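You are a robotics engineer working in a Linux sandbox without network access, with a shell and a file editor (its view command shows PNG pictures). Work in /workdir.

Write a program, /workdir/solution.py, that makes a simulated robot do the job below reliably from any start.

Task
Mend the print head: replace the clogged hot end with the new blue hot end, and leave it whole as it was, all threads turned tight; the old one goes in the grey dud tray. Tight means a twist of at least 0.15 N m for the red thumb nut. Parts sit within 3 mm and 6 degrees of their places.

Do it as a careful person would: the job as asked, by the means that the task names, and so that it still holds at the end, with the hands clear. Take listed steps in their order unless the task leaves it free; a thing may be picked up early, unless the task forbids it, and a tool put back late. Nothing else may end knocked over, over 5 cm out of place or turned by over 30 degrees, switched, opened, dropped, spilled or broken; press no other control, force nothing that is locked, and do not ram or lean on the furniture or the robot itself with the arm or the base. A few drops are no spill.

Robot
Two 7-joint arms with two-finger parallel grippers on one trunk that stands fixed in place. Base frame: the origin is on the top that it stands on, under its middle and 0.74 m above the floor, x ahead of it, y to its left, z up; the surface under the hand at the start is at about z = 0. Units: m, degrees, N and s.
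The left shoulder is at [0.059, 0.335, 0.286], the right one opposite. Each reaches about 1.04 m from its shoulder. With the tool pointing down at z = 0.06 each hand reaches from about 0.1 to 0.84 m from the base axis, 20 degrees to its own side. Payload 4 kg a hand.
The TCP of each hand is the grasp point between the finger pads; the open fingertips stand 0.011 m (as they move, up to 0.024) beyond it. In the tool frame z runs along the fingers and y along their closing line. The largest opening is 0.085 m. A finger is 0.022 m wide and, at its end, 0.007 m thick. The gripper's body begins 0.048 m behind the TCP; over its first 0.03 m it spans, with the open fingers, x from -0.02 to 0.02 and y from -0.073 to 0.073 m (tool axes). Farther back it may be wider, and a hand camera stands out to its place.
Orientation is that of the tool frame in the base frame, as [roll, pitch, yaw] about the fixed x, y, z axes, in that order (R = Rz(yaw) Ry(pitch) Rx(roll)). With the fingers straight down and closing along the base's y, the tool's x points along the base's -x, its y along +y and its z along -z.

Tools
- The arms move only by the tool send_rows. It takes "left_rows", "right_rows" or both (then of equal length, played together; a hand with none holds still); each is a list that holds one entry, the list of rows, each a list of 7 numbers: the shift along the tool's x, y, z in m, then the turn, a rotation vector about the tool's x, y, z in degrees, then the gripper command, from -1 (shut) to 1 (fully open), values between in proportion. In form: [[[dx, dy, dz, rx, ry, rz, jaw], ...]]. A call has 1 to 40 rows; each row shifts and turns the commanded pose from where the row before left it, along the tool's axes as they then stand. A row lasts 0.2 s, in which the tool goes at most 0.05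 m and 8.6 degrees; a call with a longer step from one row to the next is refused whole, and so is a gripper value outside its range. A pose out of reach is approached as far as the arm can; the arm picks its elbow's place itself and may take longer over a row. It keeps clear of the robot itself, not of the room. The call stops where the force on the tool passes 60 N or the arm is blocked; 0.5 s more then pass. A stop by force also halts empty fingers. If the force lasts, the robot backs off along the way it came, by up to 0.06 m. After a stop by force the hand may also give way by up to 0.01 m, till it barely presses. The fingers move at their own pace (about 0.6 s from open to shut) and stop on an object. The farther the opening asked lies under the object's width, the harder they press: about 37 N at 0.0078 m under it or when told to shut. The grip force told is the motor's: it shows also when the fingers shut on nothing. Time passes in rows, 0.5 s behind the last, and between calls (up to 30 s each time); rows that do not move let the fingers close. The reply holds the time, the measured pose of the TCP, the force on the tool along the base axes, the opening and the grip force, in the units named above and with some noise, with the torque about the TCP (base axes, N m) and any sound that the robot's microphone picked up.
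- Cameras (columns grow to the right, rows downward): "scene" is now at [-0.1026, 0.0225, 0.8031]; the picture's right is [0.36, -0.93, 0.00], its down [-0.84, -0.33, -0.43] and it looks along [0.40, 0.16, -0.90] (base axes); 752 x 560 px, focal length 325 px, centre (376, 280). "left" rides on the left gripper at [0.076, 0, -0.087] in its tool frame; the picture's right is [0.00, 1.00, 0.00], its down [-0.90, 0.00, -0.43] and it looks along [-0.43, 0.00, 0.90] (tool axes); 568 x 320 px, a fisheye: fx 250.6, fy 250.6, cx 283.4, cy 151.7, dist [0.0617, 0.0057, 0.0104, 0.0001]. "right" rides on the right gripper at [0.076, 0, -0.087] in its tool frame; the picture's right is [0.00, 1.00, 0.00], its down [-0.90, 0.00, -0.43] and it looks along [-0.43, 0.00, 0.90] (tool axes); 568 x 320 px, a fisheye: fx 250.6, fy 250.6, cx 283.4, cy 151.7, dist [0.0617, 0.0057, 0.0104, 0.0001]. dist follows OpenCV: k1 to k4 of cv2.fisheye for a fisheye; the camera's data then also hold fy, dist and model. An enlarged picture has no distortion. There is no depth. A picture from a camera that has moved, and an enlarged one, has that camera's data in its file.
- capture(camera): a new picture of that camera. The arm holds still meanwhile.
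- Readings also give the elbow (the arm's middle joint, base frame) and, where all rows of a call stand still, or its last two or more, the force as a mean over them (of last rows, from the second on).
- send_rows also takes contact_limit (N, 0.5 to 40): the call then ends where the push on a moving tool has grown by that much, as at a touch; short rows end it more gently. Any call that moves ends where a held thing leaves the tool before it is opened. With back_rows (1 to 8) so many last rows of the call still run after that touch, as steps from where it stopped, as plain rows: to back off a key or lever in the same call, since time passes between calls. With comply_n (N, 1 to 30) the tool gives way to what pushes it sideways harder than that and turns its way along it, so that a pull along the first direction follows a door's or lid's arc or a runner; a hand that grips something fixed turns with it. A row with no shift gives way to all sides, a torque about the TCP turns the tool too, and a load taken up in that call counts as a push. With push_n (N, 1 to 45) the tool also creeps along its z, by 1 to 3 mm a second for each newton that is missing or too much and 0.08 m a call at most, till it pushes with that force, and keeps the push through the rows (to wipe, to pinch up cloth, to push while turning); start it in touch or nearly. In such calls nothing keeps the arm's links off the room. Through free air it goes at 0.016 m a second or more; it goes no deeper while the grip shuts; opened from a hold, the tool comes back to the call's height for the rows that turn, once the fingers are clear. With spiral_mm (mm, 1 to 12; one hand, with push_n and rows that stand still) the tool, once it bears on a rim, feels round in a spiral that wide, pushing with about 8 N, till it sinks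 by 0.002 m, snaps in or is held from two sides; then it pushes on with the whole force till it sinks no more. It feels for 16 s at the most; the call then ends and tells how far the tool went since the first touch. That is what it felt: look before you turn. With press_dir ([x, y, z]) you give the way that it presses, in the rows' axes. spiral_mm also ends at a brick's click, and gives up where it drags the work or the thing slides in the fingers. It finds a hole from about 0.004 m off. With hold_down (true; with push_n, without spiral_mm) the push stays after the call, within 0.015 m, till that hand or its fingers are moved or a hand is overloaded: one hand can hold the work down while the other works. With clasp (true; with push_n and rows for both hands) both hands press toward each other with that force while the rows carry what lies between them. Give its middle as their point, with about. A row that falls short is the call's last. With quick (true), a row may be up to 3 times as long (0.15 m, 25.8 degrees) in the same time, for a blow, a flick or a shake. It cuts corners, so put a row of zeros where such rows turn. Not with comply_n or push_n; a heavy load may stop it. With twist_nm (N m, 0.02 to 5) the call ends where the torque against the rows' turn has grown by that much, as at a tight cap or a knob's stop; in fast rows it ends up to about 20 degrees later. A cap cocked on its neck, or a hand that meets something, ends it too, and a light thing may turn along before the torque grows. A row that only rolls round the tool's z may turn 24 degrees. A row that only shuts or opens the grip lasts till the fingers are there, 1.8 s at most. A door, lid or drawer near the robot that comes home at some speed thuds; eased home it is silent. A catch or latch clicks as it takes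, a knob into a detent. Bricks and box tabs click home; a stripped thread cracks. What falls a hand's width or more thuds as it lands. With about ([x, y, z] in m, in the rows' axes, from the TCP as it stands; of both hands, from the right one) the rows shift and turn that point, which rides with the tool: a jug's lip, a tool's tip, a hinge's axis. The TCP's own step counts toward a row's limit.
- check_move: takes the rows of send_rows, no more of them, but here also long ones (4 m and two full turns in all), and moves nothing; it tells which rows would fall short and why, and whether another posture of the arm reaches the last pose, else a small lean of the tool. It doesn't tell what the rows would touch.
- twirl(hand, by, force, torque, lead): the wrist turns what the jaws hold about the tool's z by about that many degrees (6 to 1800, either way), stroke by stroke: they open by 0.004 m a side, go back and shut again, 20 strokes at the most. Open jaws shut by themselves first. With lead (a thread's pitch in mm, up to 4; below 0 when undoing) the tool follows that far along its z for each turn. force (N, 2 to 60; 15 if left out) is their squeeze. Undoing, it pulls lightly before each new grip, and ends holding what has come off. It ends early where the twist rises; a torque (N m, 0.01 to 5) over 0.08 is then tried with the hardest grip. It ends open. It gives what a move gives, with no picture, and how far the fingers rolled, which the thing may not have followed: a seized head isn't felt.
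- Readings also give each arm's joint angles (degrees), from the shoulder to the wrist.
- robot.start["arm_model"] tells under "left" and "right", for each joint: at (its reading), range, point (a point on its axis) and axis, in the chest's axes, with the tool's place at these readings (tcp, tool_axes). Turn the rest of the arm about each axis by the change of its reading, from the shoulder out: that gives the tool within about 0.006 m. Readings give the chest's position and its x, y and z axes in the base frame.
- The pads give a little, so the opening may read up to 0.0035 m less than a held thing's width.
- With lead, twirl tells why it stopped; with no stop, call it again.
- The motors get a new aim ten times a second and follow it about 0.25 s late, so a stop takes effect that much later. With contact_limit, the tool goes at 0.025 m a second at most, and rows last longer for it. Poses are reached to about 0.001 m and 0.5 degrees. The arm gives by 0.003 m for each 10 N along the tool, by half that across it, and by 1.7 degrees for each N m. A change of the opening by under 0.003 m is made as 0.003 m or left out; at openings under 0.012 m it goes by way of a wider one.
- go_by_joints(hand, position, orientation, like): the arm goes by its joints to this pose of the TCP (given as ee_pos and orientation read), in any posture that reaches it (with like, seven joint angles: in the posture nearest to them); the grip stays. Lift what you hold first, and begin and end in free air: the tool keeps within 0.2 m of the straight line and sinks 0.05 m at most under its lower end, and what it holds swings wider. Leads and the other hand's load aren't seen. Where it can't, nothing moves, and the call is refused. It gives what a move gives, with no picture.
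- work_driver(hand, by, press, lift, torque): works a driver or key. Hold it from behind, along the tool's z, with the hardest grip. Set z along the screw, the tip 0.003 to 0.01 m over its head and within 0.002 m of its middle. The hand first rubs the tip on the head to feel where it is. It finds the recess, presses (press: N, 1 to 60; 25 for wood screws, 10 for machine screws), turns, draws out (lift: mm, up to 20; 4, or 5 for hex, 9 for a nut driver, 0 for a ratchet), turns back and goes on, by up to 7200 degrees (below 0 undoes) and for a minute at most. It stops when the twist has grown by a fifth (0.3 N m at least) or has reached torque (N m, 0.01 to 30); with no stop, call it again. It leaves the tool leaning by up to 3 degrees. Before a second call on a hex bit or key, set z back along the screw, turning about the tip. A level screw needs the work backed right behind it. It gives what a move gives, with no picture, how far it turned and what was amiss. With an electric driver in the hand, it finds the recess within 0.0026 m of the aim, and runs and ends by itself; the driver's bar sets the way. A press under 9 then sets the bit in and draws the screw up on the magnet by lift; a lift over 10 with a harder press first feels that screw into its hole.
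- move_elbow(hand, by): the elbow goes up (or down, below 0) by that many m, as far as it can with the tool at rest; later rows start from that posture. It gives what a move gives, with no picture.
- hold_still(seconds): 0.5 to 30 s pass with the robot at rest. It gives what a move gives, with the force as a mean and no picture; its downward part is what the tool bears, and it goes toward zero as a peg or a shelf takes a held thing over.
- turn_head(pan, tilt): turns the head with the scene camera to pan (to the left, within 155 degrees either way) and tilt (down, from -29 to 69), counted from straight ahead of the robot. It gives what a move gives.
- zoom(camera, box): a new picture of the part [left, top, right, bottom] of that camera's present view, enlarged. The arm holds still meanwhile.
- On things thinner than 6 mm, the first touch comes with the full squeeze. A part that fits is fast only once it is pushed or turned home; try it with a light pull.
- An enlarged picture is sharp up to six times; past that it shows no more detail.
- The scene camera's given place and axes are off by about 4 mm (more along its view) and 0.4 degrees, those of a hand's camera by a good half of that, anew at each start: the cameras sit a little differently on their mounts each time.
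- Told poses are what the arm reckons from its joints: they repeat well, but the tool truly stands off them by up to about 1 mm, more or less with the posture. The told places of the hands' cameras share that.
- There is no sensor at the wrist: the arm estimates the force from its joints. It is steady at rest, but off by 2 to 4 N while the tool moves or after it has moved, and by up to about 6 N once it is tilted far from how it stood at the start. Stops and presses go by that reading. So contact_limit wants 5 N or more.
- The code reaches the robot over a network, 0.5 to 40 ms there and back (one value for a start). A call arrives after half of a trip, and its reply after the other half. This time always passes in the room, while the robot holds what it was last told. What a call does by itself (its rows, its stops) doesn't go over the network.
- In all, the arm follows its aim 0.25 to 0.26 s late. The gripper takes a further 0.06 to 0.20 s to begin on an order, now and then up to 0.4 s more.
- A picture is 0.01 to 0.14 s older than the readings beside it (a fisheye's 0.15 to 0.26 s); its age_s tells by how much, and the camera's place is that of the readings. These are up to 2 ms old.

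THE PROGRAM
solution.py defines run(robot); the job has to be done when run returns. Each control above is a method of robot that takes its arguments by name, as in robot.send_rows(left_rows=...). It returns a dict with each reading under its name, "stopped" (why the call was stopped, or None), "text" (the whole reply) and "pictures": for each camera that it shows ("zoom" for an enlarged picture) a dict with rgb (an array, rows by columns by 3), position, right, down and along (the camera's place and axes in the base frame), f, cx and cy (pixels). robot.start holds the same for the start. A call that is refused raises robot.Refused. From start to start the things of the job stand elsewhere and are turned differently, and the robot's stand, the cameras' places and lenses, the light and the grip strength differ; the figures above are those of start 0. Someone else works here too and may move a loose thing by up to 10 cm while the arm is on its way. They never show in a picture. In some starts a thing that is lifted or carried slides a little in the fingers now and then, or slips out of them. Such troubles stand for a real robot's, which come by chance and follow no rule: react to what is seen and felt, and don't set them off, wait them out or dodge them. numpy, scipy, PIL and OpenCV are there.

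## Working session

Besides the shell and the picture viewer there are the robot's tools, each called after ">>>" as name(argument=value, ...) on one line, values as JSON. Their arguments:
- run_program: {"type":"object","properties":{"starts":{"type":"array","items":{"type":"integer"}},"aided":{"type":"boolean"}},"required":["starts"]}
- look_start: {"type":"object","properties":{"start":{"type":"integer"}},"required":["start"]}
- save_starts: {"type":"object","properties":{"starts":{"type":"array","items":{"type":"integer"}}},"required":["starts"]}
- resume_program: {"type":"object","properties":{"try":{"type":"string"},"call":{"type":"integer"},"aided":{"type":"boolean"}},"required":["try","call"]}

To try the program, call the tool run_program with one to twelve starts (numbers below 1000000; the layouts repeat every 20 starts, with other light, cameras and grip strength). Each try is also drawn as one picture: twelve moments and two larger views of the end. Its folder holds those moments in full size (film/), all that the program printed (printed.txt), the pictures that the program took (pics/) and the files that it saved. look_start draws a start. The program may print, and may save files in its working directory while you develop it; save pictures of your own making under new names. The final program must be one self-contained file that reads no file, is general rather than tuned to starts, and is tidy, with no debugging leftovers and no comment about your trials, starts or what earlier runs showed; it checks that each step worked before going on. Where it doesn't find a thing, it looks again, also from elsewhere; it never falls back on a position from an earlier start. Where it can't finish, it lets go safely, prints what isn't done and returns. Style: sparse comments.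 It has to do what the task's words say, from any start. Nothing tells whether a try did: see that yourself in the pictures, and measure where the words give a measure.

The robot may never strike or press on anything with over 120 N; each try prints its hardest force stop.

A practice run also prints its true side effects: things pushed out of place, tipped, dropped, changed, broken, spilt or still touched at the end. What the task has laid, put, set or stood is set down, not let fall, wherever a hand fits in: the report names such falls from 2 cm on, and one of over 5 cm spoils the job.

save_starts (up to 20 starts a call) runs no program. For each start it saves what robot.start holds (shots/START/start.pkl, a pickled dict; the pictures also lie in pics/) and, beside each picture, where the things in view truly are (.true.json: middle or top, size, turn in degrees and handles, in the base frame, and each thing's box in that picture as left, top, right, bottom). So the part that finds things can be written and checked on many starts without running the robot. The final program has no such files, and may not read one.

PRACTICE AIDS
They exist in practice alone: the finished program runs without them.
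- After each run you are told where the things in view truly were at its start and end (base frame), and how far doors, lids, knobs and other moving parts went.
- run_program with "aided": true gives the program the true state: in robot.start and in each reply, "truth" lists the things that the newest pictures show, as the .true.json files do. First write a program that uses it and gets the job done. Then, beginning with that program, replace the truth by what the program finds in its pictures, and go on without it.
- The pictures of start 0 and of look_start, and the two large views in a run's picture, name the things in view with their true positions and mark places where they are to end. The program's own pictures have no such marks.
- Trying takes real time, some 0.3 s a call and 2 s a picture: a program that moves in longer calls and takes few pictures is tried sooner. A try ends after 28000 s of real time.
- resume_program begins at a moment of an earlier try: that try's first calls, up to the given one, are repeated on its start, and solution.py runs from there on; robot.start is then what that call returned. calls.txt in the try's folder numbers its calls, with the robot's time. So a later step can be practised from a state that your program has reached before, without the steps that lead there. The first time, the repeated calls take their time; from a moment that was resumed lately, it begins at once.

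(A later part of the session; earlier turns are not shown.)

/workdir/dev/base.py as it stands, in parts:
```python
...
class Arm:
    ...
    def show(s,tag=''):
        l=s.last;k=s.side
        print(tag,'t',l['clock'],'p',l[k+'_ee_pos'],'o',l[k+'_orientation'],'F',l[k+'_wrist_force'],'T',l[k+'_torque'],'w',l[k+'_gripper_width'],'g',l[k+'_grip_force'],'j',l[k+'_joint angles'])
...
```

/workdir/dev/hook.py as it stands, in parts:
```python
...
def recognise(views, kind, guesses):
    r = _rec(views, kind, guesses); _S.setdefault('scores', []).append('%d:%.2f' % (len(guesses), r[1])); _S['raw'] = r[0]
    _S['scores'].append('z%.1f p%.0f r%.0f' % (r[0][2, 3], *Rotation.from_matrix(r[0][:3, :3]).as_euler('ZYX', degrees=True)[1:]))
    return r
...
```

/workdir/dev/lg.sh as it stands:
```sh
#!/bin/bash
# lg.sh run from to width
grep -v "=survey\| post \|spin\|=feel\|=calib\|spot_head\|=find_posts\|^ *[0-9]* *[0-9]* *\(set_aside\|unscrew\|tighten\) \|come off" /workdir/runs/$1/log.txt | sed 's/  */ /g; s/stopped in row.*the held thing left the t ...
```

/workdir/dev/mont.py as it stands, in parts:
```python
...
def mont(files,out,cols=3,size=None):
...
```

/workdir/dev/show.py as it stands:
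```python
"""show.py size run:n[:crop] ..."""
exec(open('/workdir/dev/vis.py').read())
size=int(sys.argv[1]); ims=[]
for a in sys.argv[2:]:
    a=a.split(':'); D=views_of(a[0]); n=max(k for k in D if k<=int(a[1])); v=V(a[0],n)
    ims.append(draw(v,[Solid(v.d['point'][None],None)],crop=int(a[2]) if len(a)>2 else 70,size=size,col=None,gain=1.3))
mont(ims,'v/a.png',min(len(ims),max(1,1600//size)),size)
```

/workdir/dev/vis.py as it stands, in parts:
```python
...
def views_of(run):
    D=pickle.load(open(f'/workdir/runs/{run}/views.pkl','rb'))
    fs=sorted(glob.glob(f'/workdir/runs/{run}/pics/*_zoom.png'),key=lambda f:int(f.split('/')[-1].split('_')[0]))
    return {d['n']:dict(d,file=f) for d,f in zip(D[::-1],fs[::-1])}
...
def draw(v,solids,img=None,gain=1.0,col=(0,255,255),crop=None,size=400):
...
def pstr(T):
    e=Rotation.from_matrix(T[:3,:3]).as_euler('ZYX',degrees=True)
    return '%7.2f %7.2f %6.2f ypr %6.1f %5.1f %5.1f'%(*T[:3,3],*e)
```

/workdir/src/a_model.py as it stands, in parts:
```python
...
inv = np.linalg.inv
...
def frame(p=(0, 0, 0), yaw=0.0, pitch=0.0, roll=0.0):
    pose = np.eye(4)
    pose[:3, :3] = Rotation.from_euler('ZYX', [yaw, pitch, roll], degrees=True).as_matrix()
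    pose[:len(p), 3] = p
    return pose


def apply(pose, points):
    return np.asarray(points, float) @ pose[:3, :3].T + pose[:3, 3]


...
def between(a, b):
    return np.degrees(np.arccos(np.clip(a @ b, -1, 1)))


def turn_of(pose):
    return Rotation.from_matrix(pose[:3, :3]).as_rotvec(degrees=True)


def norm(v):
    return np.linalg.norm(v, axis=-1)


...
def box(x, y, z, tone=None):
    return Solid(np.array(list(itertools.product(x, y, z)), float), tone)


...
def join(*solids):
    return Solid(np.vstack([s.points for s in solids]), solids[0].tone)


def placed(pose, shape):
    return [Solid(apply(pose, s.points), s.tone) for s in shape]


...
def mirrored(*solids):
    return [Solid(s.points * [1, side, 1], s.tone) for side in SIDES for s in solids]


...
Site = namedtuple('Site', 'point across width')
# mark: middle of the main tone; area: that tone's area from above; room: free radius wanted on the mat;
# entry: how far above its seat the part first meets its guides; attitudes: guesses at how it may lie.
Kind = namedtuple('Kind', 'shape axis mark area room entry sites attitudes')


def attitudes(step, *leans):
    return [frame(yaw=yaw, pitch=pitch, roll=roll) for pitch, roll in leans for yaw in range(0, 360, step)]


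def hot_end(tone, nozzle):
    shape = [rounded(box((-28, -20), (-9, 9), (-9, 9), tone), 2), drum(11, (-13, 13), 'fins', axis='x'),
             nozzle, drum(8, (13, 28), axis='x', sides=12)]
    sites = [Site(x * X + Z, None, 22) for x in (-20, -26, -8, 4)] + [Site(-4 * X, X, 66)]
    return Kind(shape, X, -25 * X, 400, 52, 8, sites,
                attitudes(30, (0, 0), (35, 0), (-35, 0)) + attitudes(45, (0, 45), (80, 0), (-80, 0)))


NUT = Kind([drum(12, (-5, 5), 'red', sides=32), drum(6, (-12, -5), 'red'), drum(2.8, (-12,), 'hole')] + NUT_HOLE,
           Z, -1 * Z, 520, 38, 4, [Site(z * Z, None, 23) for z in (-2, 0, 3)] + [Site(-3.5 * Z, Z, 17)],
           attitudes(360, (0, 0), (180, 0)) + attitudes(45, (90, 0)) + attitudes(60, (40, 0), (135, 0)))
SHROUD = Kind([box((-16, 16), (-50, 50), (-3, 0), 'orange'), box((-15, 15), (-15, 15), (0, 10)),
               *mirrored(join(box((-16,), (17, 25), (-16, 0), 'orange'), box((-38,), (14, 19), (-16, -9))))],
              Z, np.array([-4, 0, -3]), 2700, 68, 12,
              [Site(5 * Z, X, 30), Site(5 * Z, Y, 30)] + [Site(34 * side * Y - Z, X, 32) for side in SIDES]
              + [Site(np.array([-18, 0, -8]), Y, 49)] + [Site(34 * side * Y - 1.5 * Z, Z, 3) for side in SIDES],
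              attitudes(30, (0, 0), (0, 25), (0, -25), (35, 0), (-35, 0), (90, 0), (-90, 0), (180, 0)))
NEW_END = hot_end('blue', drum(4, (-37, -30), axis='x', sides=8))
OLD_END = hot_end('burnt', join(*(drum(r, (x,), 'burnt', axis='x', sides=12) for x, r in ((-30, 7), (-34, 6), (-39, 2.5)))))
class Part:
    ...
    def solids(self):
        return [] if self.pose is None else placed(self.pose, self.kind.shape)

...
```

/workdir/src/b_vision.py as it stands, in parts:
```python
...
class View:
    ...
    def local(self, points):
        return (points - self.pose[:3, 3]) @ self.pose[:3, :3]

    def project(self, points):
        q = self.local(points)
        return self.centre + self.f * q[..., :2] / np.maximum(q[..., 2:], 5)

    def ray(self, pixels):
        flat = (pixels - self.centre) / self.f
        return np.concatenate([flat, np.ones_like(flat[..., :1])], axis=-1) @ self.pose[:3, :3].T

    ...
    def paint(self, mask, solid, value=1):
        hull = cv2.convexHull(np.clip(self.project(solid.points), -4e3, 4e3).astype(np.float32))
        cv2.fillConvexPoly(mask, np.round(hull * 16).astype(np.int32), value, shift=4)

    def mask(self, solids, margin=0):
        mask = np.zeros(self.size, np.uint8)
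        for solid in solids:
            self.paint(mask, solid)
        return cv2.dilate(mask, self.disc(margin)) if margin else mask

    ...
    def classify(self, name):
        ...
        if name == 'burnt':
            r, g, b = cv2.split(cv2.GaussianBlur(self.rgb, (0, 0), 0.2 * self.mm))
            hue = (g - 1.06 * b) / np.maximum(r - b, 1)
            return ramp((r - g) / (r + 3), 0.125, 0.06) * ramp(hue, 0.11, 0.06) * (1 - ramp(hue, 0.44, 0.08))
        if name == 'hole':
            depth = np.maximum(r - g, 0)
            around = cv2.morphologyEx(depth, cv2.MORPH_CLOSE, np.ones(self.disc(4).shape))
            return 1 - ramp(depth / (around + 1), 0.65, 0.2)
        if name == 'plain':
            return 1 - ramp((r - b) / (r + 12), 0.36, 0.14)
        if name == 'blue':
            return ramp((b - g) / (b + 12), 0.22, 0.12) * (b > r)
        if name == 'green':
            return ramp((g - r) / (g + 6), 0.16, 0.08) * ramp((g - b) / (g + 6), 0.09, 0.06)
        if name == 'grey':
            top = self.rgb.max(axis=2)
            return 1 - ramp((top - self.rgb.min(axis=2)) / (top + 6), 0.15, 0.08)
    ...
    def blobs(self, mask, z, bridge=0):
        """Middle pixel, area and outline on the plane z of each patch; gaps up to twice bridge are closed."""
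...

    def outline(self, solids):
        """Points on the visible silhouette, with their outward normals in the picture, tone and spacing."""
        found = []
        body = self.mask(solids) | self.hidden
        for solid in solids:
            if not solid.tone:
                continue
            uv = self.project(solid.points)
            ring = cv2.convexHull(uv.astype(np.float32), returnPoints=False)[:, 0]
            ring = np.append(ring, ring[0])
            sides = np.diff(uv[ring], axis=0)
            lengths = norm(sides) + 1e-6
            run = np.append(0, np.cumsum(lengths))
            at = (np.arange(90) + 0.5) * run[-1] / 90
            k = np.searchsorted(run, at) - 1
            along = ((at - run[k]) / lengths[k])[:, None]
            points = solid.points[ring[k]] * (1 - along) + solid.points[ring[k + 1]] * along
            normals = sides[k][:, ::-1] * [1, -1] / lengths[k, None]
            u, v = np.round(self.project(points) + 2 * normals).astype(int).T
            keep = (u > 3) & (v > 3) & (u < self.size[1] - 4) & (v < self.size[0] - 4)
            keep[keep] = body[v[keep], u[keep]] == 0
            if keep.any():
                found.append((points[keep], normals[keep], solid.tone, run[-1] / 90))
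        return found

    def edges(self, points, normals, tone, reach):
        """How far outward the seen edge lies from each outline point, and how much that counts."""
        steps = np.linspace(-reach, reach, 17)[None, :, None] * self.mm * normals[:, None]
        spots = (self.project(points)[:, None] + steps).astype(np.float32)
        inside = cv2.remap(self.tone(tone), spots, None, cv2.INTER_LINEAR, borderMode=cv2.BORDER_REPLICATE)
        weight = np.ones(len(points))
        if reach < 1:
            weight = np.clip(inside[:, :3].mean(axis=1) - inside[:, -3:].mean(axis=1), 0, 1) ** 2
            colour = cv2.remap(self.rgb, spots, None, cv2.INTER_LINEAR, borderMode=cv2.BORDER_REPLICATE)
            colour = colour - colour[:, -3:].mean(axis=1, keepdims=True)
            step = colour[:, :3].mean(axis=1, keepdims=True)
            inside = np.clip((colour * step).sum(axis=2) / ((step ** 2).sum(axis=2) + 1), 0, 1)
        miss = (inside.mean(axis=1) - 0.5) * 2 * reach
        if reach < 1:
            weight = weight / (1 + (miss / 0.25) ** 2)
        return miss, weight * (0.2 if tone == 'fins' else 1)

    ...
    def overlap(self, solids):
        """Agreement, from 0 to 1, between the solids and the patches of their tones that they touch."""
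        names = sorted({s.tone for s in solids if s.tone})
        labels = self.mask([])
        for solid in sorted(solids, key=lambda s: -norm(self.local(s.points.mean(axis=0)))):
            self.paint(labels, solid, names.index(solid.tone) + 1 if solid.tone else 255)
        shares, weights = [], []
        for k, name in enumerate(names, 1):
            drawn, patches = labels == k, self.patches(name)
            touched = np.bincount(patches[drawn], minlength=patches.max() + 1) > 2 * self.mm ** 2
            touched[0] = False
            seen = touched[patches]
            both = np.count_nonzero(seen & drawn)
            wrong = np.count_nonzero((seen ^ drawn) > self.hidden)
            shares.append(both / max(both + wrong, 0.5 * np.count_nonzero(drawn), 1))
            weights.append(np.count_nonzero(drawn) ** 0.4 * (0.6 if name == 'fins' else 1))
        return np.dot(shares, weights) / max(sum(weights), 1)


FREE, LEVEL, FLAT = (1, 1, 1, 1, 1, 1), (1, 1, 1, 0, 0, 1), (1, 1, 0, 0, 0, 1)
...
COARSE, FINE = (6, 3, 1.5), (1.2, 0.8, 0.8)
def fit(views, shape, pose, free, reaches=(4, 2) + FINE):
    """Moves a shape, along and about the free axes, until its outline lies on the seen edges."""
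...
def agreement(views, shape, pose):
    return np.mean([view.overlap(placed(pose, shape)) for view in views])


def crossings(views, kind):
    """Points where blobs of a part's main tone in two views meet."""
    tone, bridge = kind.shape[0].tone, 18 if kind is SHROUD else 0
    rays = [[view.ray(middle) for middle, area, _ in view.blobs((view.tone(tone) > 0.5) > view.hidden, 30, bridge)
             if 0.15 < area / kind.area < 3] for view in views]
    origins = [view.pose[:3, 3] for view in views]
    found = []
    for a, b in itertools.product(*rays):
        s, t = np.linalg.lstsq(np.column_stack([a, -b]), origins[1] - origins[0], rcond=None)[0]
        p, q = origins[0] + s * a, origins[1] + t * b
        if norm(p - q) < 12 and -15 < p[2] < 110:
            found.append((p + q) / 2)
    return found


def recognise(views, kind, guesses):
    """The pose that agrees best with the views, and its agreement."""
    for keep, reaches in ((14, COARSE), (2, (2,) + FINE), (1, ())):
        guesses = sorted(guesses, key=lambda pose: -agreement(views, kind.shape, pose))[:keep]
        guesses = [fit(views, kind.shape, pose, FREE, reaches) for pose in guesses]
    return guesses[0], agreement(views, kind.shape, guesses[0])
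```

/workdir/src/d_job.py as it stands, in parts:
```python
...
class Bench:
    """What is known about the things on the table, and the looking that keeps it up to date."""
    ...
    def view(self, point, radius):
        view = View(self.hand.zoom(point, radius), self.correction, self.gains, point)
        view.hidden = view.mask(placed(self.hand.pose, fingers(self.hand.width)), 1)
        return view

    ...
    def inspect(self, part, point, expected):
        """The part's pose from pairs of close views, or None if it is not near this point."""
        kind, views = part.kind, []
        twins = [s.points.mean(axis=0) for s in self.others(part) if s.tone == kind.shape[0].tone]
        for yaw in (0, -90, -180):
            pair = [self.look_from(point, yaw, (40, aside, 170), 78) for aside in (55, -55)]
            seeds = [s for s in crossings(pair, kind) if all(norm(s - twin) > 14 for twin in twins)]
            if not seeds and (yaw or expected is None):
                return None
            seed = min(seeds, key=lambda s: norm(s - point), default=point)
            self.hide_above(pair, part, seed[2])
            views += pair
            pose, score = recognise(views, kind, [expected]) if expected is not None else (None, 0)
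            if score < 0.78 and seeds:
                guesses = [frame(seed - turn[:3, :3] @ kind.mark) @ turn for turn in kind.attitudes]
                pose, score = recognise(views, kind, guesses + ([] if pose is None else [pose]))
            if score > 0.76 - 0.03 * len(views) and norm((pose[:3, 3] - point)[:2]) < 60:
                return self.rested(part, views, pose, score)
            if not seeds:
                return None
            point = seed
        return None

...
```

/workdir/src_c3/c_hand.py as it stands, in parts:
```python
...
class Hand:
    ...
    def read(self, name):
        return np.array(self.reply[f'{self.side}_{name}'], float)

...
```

```bash
cd /workdir
cat > dev/cases.py <<'E'
"""collects recognition cases from the logs: views of each inspect with the truth"""
exec(open('/workdir/dev/vis.py').read())
import re
KINDS={'red thumb nut':NUT,'orange fan shroud':SHROUD,'clogged hot end':OLD_END,'new blue hot end':NEW_END}
NAME={'nut':'red thumb nut','shroud':'orange fan shroud','clogged':'clogged hot end','new':'new blue hot end'}
def cases(run):
    D=views_of(run); ns=sorted(D); L=open(f'/workdir/runs/{run}/log.txt').read().split('\n'); out=[]
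    for i,l in enumerate(L):
        if '=inspect' in l:
            n=int(l.split()[0]); prev=max([int(x.split()[0]) for x in L[:i] if x[:4].strip().isdigit() and int(x.split()[0])<n])
            vs=[k for k in ns if prev<k<=n]
            nxt=[x for x in L[i:] if '=locate' in x or '!! locate' in x]
            if not nxt or len(vs)<2: continue
            name=[v for k,v in NAME.items() if k in nxt[0]]
            if not name: continue
            ts=[t for t in D[vs[0]]['truth'] if t['name']==name[0] and 'centre' in t]
            if not ts: continue
            t=min(ts,key=lambda t:norm((np.array(t['centre'])*1000-D[vs[0]]['point'])[:2]))
            if norm((np.array(t['centre'])*1000-D[vs[0]]['point'])[:2])<55: out.append((run,vs,name[0],t))
    return out
if __name__=='__main__':
    C=[];seen=set()
    for r in sorted(glob.glob('/workdir/runs/'+sys.argv[1]+'*')):
        for c in cases(r.split('/')[-1]):
            key=(c[0],c[2],tuple(c[3]['centre']),c[3]['tilt'])
            if key not in seen: seen.add(key);C.append(c)
    pickle.dump(C,open('/workdir/v/cases%s.pkl'%sys.argv[1],'wb'))
    print(len(C)); print([(i,c[0][9:],c[1][0],len(c[1]),c[2][:7],c[3]['tilt']) for i,c in enumerate(C) if c[3]['tilt']>3])
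E
python dev/cases.py 020
python - <<'E'
p='/workdir/src/b_vision.py'; s=open(p).read()
def rep(a,b):
    global s
    assert s.count(a)==1,a
    s=s.replace(a,b)
old=s[s.index("    def outline(self, solids):"):s.index("    def edges(self")]
new='''    def drawing(self, solids):
        """For each pixel, the number (from 1) of the solid that shows there."""
        drawing = self.mask([])
        for k in np.argsort([-norm(self.local(s.points.mean(axis=0))) for s in solids]):
            self.paint(drawing, solids[k], int(k) + 1)
        return drawing

    def outline(self, solids):
        """Points on the visible edges of the solids, with their outward normals in the picture, tone and spacing."""
        found, drawing = [], self.drawing(solids)
        for number, solid in enumerate(solids, 1):
            if not solid.tone:
                continue
            uv = self.project(solid.points)
            ring = cv2.convexHull(uv.astype(np.float32), returnPoints=False)[:, 0]
            ring = np.append(ring, ring[0])
            sides = np.diff(uv[ring], axis=0)
            lengths = norm(sides) + 1e-6
            run = np.append(0, np.cumsum(lengths))
            at = (np.arange(90) + 0.5) * run[-1] / 90
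            k = np.searchsorted(run, at) - 1
            along = ((at - run[k]) / lengths[k])[:, None]
            points = solid.points[ring[k]] * (1 - along) + solid.points[ring[k + 1]] * along
            normals = sides[k][:, ::-1] * [1, -1] / lengths[k, None]
            u, v = np.round(self.project(points) + [2 * normals, -2 * normals]).astype(int).transpose(2, 0, 1)
            keep = (u[0] > 4) & (v[0] > 4) & (u[0] < self.size[1] - 5) & (v[0] < self.size[0] - 5)
            u, v = u[:, keep], v[:, keep]
            outside, inside = drawing[v, u]
            shows_against = np.array([solid.tone != 'fan'] + [s.tone not in (None, solid.tone) for s in solids])
            keep[keep] = shows_against[outside] & (inside == number) & (self.hidden[v[0], u[0]] == 0)
            if keep.any():
                found.append((points[keep], normals[keep], solid.tone, run[-1] / 90))
        return found

'''
s=s.replace(old,new)
rep("""        names = sorted({s.tone for s in solids if s.tone})
        labels = self.mask([])
        for solid in sorted(solids, key=lambda s: -norm(self.local(s.points.mean(axis=0)))):
            self.paint(labels, solid, names.index(solid.tone) + 1 if solid.tone else 255)
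        shares, weights = [], []
        for k, name in enumerate(names, 1):
            drawn, patches = labels == k, self.patches(name)
""","""        drawing, shares, weights = self.drawing(solids), [], []
        for name in {s.tone for s in solids} - {None, 'fan'}:
            drawn, patches = np.array([False] + [s.tone == name for s in solids])[drawing], self.patches(name)
""")
rep("        if name == 'plain':","        if name in ('plain', 'fan'):")
open(p,'w').write(s)
p='/workdir/src/a_model.py'; s=open(p).read()
rep("box((-15, 15), (-15, 15), (0, 10)),","box((-15, 15), (-15, 15), (0, 10), 'fan'),")
open(p,'w').write(s)
E
```

```text
73
[(1, '22', 111, 2, 'red thu', 180), (6, '22', 225, 6, 'orange ', 49), (11, '26', 232, 2, 'red thu', 54), (13, '26', 260, 2, 'orange ', 38), (14, '26', 297, 2, 'orange ', 37), (15, '26', 314, 2, 'orange ', 40), (16, '26', 333, 2, 'orange ', 39), (17, '26', 352, 2, 'orange ', 25), (20, '26', 401, 2, 'clogged', 65), (21, '26', 425, 2, 'clogged', 90), (23, '26', 465, 2, 'new blu', 90), (24, '26', 496, 2, 'new blu', 90), (26, '26', 550, 2, 'orange ', 30), (32, '26', 757, 2, 'red thu', 180), (33, '26', 777, 2, 'red thu', 180), (34, '26', 803, 2, 'red thu', 180), (35, '26', 829, 2, 'red thu', 180), (36, '26', 853, 2, 'red thu', 180), (37, '26', 881, 2, 'red thu', 180), (39, '28', 100, 2, 'red thu', 54), (41, '28', 168, 2, 'red thu', 180), (43, '28', 195, 4, 'orange ', 46), (45, '31', 97, 2, 'red thu', 180), (47, '31', 165, 2, 'red thu', 63), (52, '31', 273, 2, 'clogged', 90), (53, '31', 299, 2, 'clogged', 90), (54, '31', 326, 4, 'clogged', 90), (57, '31', 395, 2, 'new blu', 90), (58, '31', 432, 2, 'new blu', 90), (59, '31', 458, 2, 'new blu', 90), (60, '31', 502, 2, 'new blu', 90), (64, '31', 685, 2, 'red thu', 180), (65, '31', 709, 2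, 'red thu', 180), (66, '31', 780, 2, 'red thu', 180), (67, '31', 801, 2, 'red thu', 180), (68, '31', 822, 2, 'red thu', 180), (69, '31', 846, 2, 'red thu', 180), (70, '31', 871, 2, 'red thu', 180), (71, '31', 891, 2, 'red thu', 180), (72, '31', 914, 2, 'red thu', 180)]
```

```bash
cd /workdir; cat > dev/t4.py <<'E'
exec(open('/workdir/dev/cases.py').read().split("if __name__")[0])
C=pickle.load(open('v/cases020.pkl','rb'))
ims=[];best={}
for i in (6,43,13):
    run,ns,name,t=C[i]; vs=[V(run,n) for n in ns]; k=KINDS[name]
    sk=np.vstack([s.points for s in k.shape]); mid=(sk.min(0)+sk.max(0))/2
    G=[]
    for a in range(0,360,15):
        R=Rotation.from_rotvec(t['tilt']*np.array([np.cos(np.radians(a)),np.sin(np.radians(a)),0]),degrees=True).as_matrix()
        for yaw in range(-40,41,20):
            T=np.eye(4);T[:3,:3]=R@frame(yaw=t['yaw']+90+yaw)[:3,:3];T[:3,3]=np.array(t['centre'])*1000;G.append(T@frame(-mid))
    t0=time.time();P,sc=recognise(vs,k,G);best[i]=P
    print(i,pstr(P),sc,between(P[:3,2],Z),t['tilt'],apply(P,mid)-np.array(t['centre'])*1000,time.time()-t0,vs[0].size,vs[0].mm)
    for v in vs[-4:]: ims.append(draw(v,placed(P,k.shape),crop=55,size=480,gain=1.3))
pickle.dump(best,open('v/best.pkl','wb'))
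mont(ims[:8],'v/a.png',4,480)
E
python dev/t4.py
```

```text
6  362.38 -164.37  57.32 ypr    7.3  -4.1  49.2 0.8571257086462057 49.31492718416711 49 [1.35 0.51 0.59] 1.891087293624878 (568, 568) 3.1169777347440175
43  373.82 -169.50  53.35 ypr    9.3  17.2  43.8 0.8605288417775031 46.40129402192169 46 [ 0.48 -0.25  0.54] 1.265712022781372 (568, 568) 3.08269278748534
13  311.23  -35.40  41.34 ypr  -21.0  27.1  27.7 0.8644860787606963 37.94821101966081 38 [-0.55 -0.16 -0.02] 0.6217827796936035 (568, 568) 3.10014552550656
```

View /workdir/v/a.png

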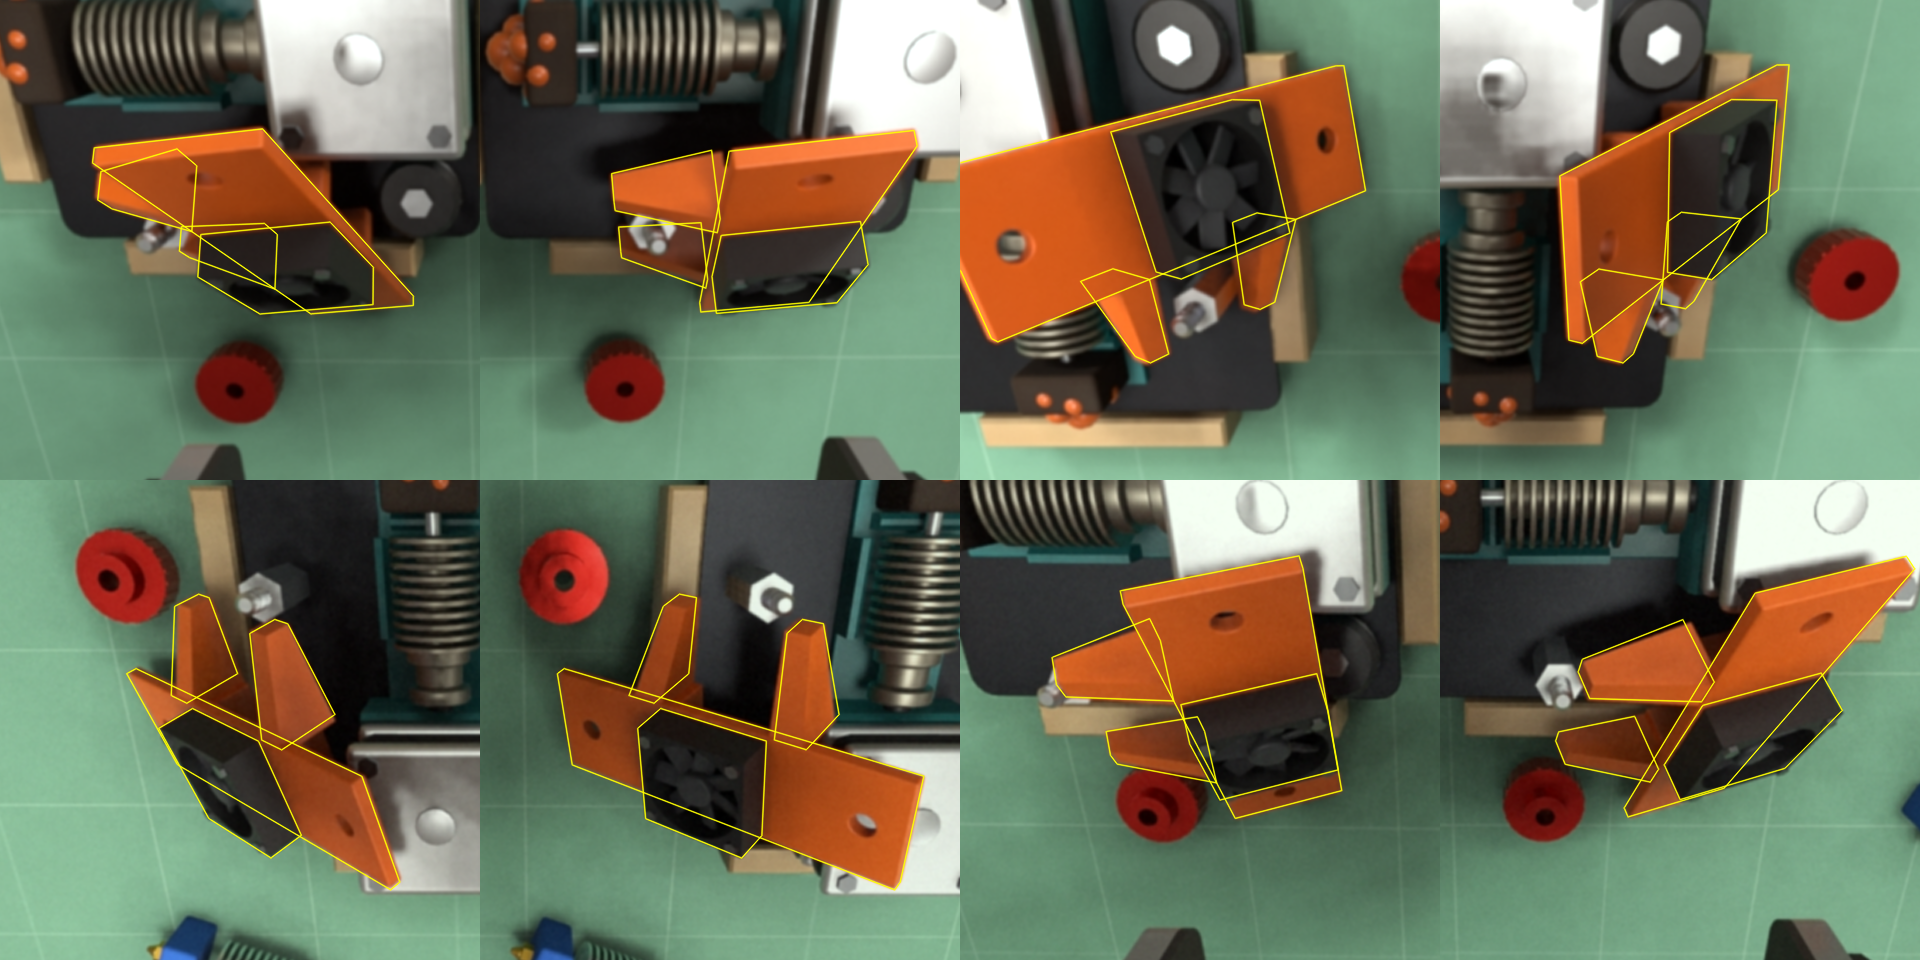

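```bash
cd /workdir; cat > dev/t5.py <<'E'
exec(open('/workdir/dev/cases.py').read().split("if __name__")[0])
C=pickle.load(open('v/cases020.pkl','rb'));best=pickle.load(open('v/best.pkl','rb'))
VS={i:[V(C[i][0],n) for n in C[i][1]] for i in best}
R=[]
for x1 in (8,12,16):
  for y0,y1 in ((12,15),(15,18),(17,20),(17,25),(20,23),(22,25),(15,21)):
    for z in (-12,-14,-16):
        sh=SHROUD.shape+mirrored(box((-16,x1),(y0,y1),(z,-3),'orange'))
        R.append((np.mean([agreement(VS[i],sh,best[i]) for i in best]),x1,y0,y1,z))
for r in sorted(R)[::-1][:6]: print(r)
E
python dev/t5.py
```

```text
(np.float64(0.8870999155200682), 16, 12, 15, -16)
(np.float64(0.8867036646537446), 16, 15, 18, -16)
(np.float64(0.8856632214229796), 12, 12, 15, -16)
(np.float64(0.8852462824520245), 12, 15, 18, -16)
(np.float64(0.88476863786453), 16, 15, 21, -16)
(np.float64(0.8844775629730669), 12, 15, 21, -16)
```

```bash
cd /workdir; python - <<'E'
p='/workdir/src/a_model.py'; s=open(p).read()
def rep(a,b):
    global s
    assert s.count(a)==1,a
    s=s.replace(a,b)
rep("""def attitudes(step, *leans):
    return [frame(yaw=yaw, pitch=pitch, roll=roll) for pitch, roll in leans for yaw in range(0, 360, step)]
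""","""def attitudes(step, pitches, rolls):
    return [frame((), *angles) for angles in itertools.product(range(0, 360, step), pitches, rolls)]
""")
rep("""    return Kind(shape, X, -25 * X, 400, 52, 8, sites,
                attitudes(30, (0, 0), (35, 0), (-35, 0)) + attitudes(45, (0, 45), (80, 0), (-80, 0)))
""","""    return Kind(shape, X, -25 * X, 400, 52, 8, sites, attitudes(15, range(-80, 81, 20), (0, 45)))
""")
rep("attitudes(360, (0, 0), (180, 0)) + attitudes(45, (90, 0)) + attitudes(60, (40, 0), (135, 0)))","attitudes(360, (0, 180), (0,)) + attitudes(20, range(18, 180, 18), (0,)))")
rep("""               *mirrored(join(box((-16,), (17, 25), (-16, 0), 'orange'), box((-38,), (14, 19), (-16, -9))))],""",
"""               *mirrored(join(box((-16,), (17, 25), (-16, 0), 'orange'), box((-38,), (14, 19), (-16, -9))),
                         box((-16, 15), (14, 17), (-16, -3), 'orange'))],""")
rep("attitudes(30, (0, 0), (0, 25), (0, -25), (35, 0), (-35, 0), (90, 0), (-90, 0), (180, 0)))","attitudes(24, range(-75, 76, 25), range(0, 360, 24)))")
open(p,'w').write(s)
E
cat > dev/rec.py <<'E'
"""offline inspect on recorded cases"""
exec(open('/workdir/dev/cases.py').read().split("if __name__")[0])
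from multiprocessing import Pool
def tpose(t):
    k=KINDS[t['name']]; sk=np.vstack([s.points for s in k.shape]); mid=(sk.min(0)+sk.max(0))/2
    return frame(np.array(t['centre'])*1000,t['yaw']+90)@frame(-mid)
class Stop(Exception): pass
def one(ic):
    i,(run,ns,name,t)=ic; vs=[V(run,n) for n in ns]; d=vs[0].d
    b=Bench.__new__(Bench); b.head=b.mat=d['head']; b.tray=None; b.clutter=[]; b.leaflet_foot=180; b.parts=[]
    for u in d['truth']:
        if u['name']=='grey dud tray': b.tray=frame([*(np.array(u['centre'][:2])*1000),b.mat[2,3]],u['yaw']+90)
        if u['name'] in KINDS and 'centre' in u:
            seat={'red':(0,40*np.sign(u['centre'][1]*1000-b.head[1,3]),69),'ora':(0,0,57)}.get(u['name'][:3],(0,0,41))
            p=Part(u['name'],KINDS[u['name']],seat); b.parts.append(p)
            if u is t or u==t: part=p
            else: p.pose=frame((0,0,b.mat[2,3]))@tpose(u)
    it=iter(vs); sc=[]
    def look(*a):
        try: return next(it)
        except StopIteration: raise Stop
    b.look_from=look
    global recognise
    rec=recognise
    def r2(*a):
        r=rec(*a); sc.append(round(float(r[1]),2)); r2.last=r[0]; return r
    recognise=r2; t0=time.process_time(); r2.last=None
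    try: P=b.inspect(part,d['point'],None); note=''
    except Stop: P=r2.last; note='MORE'
    recognise=rec
    if P is None: return i,run,name[:7],t['tilt'],'NONE',sc
    sk=part.skin; e=apply(P,(sk.min(0)+sk.max(0))/2)-np.array(t['centre'])*1000-[0,0,b.mat[2,3]]
    tilt=between(P[:3,2],Z)
    if part.kind.axis[0]: bad=norm(e)>3.5
    else: bad=norm(e)>3 or abs(tilt-t['tilt'])>6
    return i,run,name[:7],t['tilt'],'BAD' if bad else 'ok',sc,round(tilt),e.round(1),note,round(time.process_time()-t0),P
if __name__=='__main__':
    C=list(enumerate(pickle.load(open('v/cases%s.pkl'%sys.argv[1],'rb'))))
    if len(sys.argv)>2: C=[c for c in C if str(c[0]) in sys.argv[2:] or any(a in c[1][2] for a in sys.argv[2:] if not a.isdigit())]
    with Pool(2) as P: R=P.map(one,C,1)
    pickle.dump(R,open('v/rec.pkl','wb'))
    for r in R:
        if r[4]!='ok' or r[8] or len(R)<12: print(*r[:10])
    for k in sorted({r[2] for r in R}):
        S=[r for r in R if r[2]==k and r[4]=='ok']
        if S: print(k,len(S),'scores',np.percentile([r[5][-1] for r in S],[0,25,50]),'cpu',max(r[9] for r in S))
E
time python dev/rec.py 020
```

```text
6 020_start22 orange  49 BAD [0.62, 0.69] 116 [ 2.9 21.   2.4]  15
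13 020_start26 orange  38 BAD [0.66] 155 [-0.4  3.6 -8.2] MORE 4
17 020_start26 orange  25 BAD [0.68] 143 [ 0.8  2.6 -6.5] MORE 5
20 020_start26 clogged 65 BAD [0.84] 0 [-1.9 -0.4 -3. ]  3
43 020_start28 orange  46 BAD [0.65, 0.64] 112 [ 5.8 11.4  0.7] MORE 14
52 020_start31 clogged 90 BAD [0.76] 0 [-2.2  1.6 -3. ]  3
clogged 5 scores [0.74 0.74 0.77] cpu 8
new blu 9 scores [0.8  0.85 0.86] cpu 3
orange  16 scores [0.86 0.88 0.89] cpu 6
red thu 37 scores [0.79 0.83 0.85] cpu 1
real	1m49.300s
user	3m32.719s
sys	0m1.169s
```

```bash
cd /workdir; cat > dev/t6.py <<'E'
exec(open('/workdir/dev/cases.py').read().split("if __name__")[0])
C=pickle.load(open('v/cases020.pkl','rb'));best=pickle.load(open('v/best.pkl','rb'))
for i in best:
    vs=[V(C[i][0],n) for n in C[i][1]][:2]; P=best[i]
    seeds=crossings(vs,SHROUD); print(i,'seeds in part frame',[apply(inv(P),s).round(1) for s in seeds])
    seed=seeds[0]
    G=[frame(seed-t[:3,:3]@SHROUD.mark)@t for t in SHROUD.attitudes]
    sc=np.array([agreement(vs,SHROUD.shape,g) for g in G]); ang=np.array([norm(turn_of(inv(P)@g)) for g in G])
    o=np.argsort(-sc); print(' top',sc[o[:3]],ang[o[:8]].round())
    for k in np.argsort(ang)[:4]:
        F=fit(vs,SHROUD.shape,G[k],FREE,COARSE)
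        print('  ang %.0f rank %d sc %.2f -> %.2f ang %.0f'%(ang[k],list(o).index(k),sc[k],agreement(vs,SHROUD.shape,F),norm(turn_of(inv(P)@F))))
E
python dev/t6.py
```

```text
6 seeds in part frame [array([-14. ,  13.4, -12.3])]
 top [0.53 0.5  0.49] [179. 164. 162. 165. 152. 129. 170. 172.]
  ang 8 rank 995 sc 0.19 -> 0.57 ang 18
  ang 17 rank 1347 sc 0.14 -> 0.87 ang 2
  ang 22 rank 1372 sc 0.13 -> 0.63 ang 18
  ang 24 rank 316 sc 0.31 -> 0.49 ang 28
43 seeds in part frame [array([-15. ,  10.1, -12.9])]
 top [0.48 0.45 0.45] [161. 176. 169. 139. 173. 172. 118. 174.]
  ang 14 rank 618 sc 0.24 -> 0.56 ang 11
  ang 16 rank 1055 sc 0.17 -> 0.84 ang 4
  ang 20 rank 1047 sc 0.17 -> 0.57 ang 19
  ang 20 rank 954 sc 0.18 -> 0.58 ang 20
13 seeds in part frame [array([-13.8,   3.8, -11.5])]
 top [0.43 0.43 0.42] [138. 166. 170. 107. 160. 167. 171. 143.]
  ang 4 rank 209 sc 0.29 -> 0.89 ang 1
  ang 22 rank 222 sc 0.29 -> 0.89 ang 1
  ang 22 rank 52 sc 0.35 -> 0.68 ang 13
  ang 23 rank 387 sc 0.25 -> 0.88 ang 2
```

```bash
cd /workdir; python - <<'E'
def edit(p,*pairs):
    p='/workdir/src/'+p; s=open(p).read()
    for a,b in zip(pairs[::2],pairs[1::2]):
        if isinstance(a,tuple): a=s[s.index(a[0]):s.index(a[1])]
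        assert s.count(a)==1,a
        s=s.replace(a,b)
    open(p,'w').write(s)
open('/workdir/dev/ed.py','w').write('''def edit(p,*pairs):
    p='/workdir/src/'+p; s=open(p).read()
    for a,b in zip(pairs[::2],pairs[1::2]):
        if isinstance(a,tuple): i=s.index(a[0]); a=s[i:s.index(a[1],i)]
        assert s.count(a)==1,a
        s=s.replace(a,b)
    open(p,'w').write(s)
''')
edit('a_model.py',
"# mark: middle of the main tone; area: that tone's area from above; room: free radius wanted on the mat;",
"# area: that of the first solid's tone, from above; room: free radius wanted on the mat;",
"'shape axis mark area room","'shape axis area room",
"Kind(shape, X, -25 * X, 400,","Kind(shape, X, 400,",
"Z, -1 * Z, 520,","Z, 520,",
"Z, np.array([-4, 0, -3]), 2700,","Z, 2700,")
edit('b_vision.py',
("def crossings(views, kind):","def recognise("),
'''def crossing(pair, pixels):
    """Where the rays through a pixel of each of two views meet, and by how much they miss each other."""
    (a, b), (p, q) = (view.ray(pixel) for view, pixel in zip(pair, pixels)), (view.pose[:3, 3] for view in pair)
    s, t = np.linalg.lstsq(np.column_stack([a, -b]), q - p, rcond=None)[0]
    return (p + s * a + q + t * b) / 2, norm(p + s * a - q - t * b)


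def sightings(pair, kind):
    """Points where blobs of a part's main tone in two views meet."""
    tone, bridge = kind.shape[0].tone, 18 if kind is SHROUD else 0
    middles = [[middle for middle, area, _ in view.blobs((view.tone(tone) > 0.5) > view.hidden, 30, bridge)
                if 0.15 < area / kind.area < 3] for view in pair]
    found = [crossing(pair, pixels) for pixels in itertools.product(*middles)]
    return [point for point, miss in found if miss < 12 and -15 < point[2] < 110]


def guesses_at(pair, kind, point):
    """Poses in all attitudes that would be sighted at this point."""
    for attitude in kind.attitudes:
        pose = frame(point) @ attitude
        solids = placed(pose, kind.shape)
        areas = [cv2.findNonZero(view.showing(solids, view.drawing(solids), solids[0].tone)) for view in pair]
        if all(area is not None for area in areas):
            yield frame(point - crossing(pair, [area[:, 0].mean(axis=0) for area in areas])[0]) @ pose


''',
"    def outline(self, solids):",'''    @staticmethod
    def showing(solids, drawing, tone):
        return np.array([0] + [s.tone == tone for s in solids], np.uint8)[drawing]

    def outline(self, solids):''',
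"np.array([False] + [s.tone == name for s in solids])[drawing], self.patches(name)","self.showing(solids, drawing, name) > 0, self.patches(name)",
"((14, COARSE), (2, (2,) + FINE), (1, ()))","((24, COARSE), (3, COARSE[:2] + FINE), (1, ()))")
edit('d_job.py',
"crossings(pair, kind)","sightings(pair, kind)",
"guesses = [frame(seed - turn[:3, :3] @ kind.mark) @ turn for turn in kind.attitudes]","guesses = list(guesses_at(pair, kind, seed))")
E
time python dev/rec.py 020
```

```text
20 020_start26 clogged 65 BAD [0.84] 0 [-1.9 -0.4 -3. ]  4
52 020_start31 clogged 90 BAD [0.77] 0 [-2.2  1.6 -3. ]  3
clogged 5 scores [0.7  0.73 0.77] cpu 4
new blu 9 scores [0.8  0.85 0.86] cpu 3
orange  20 scores [0.86 0.88 0.9 ] cpu 10
red thu 37 scores [0.79 0.84 0.85] cpu 2
real	2m24.156s
user	4m43.844s
sys	0m1.064s
```

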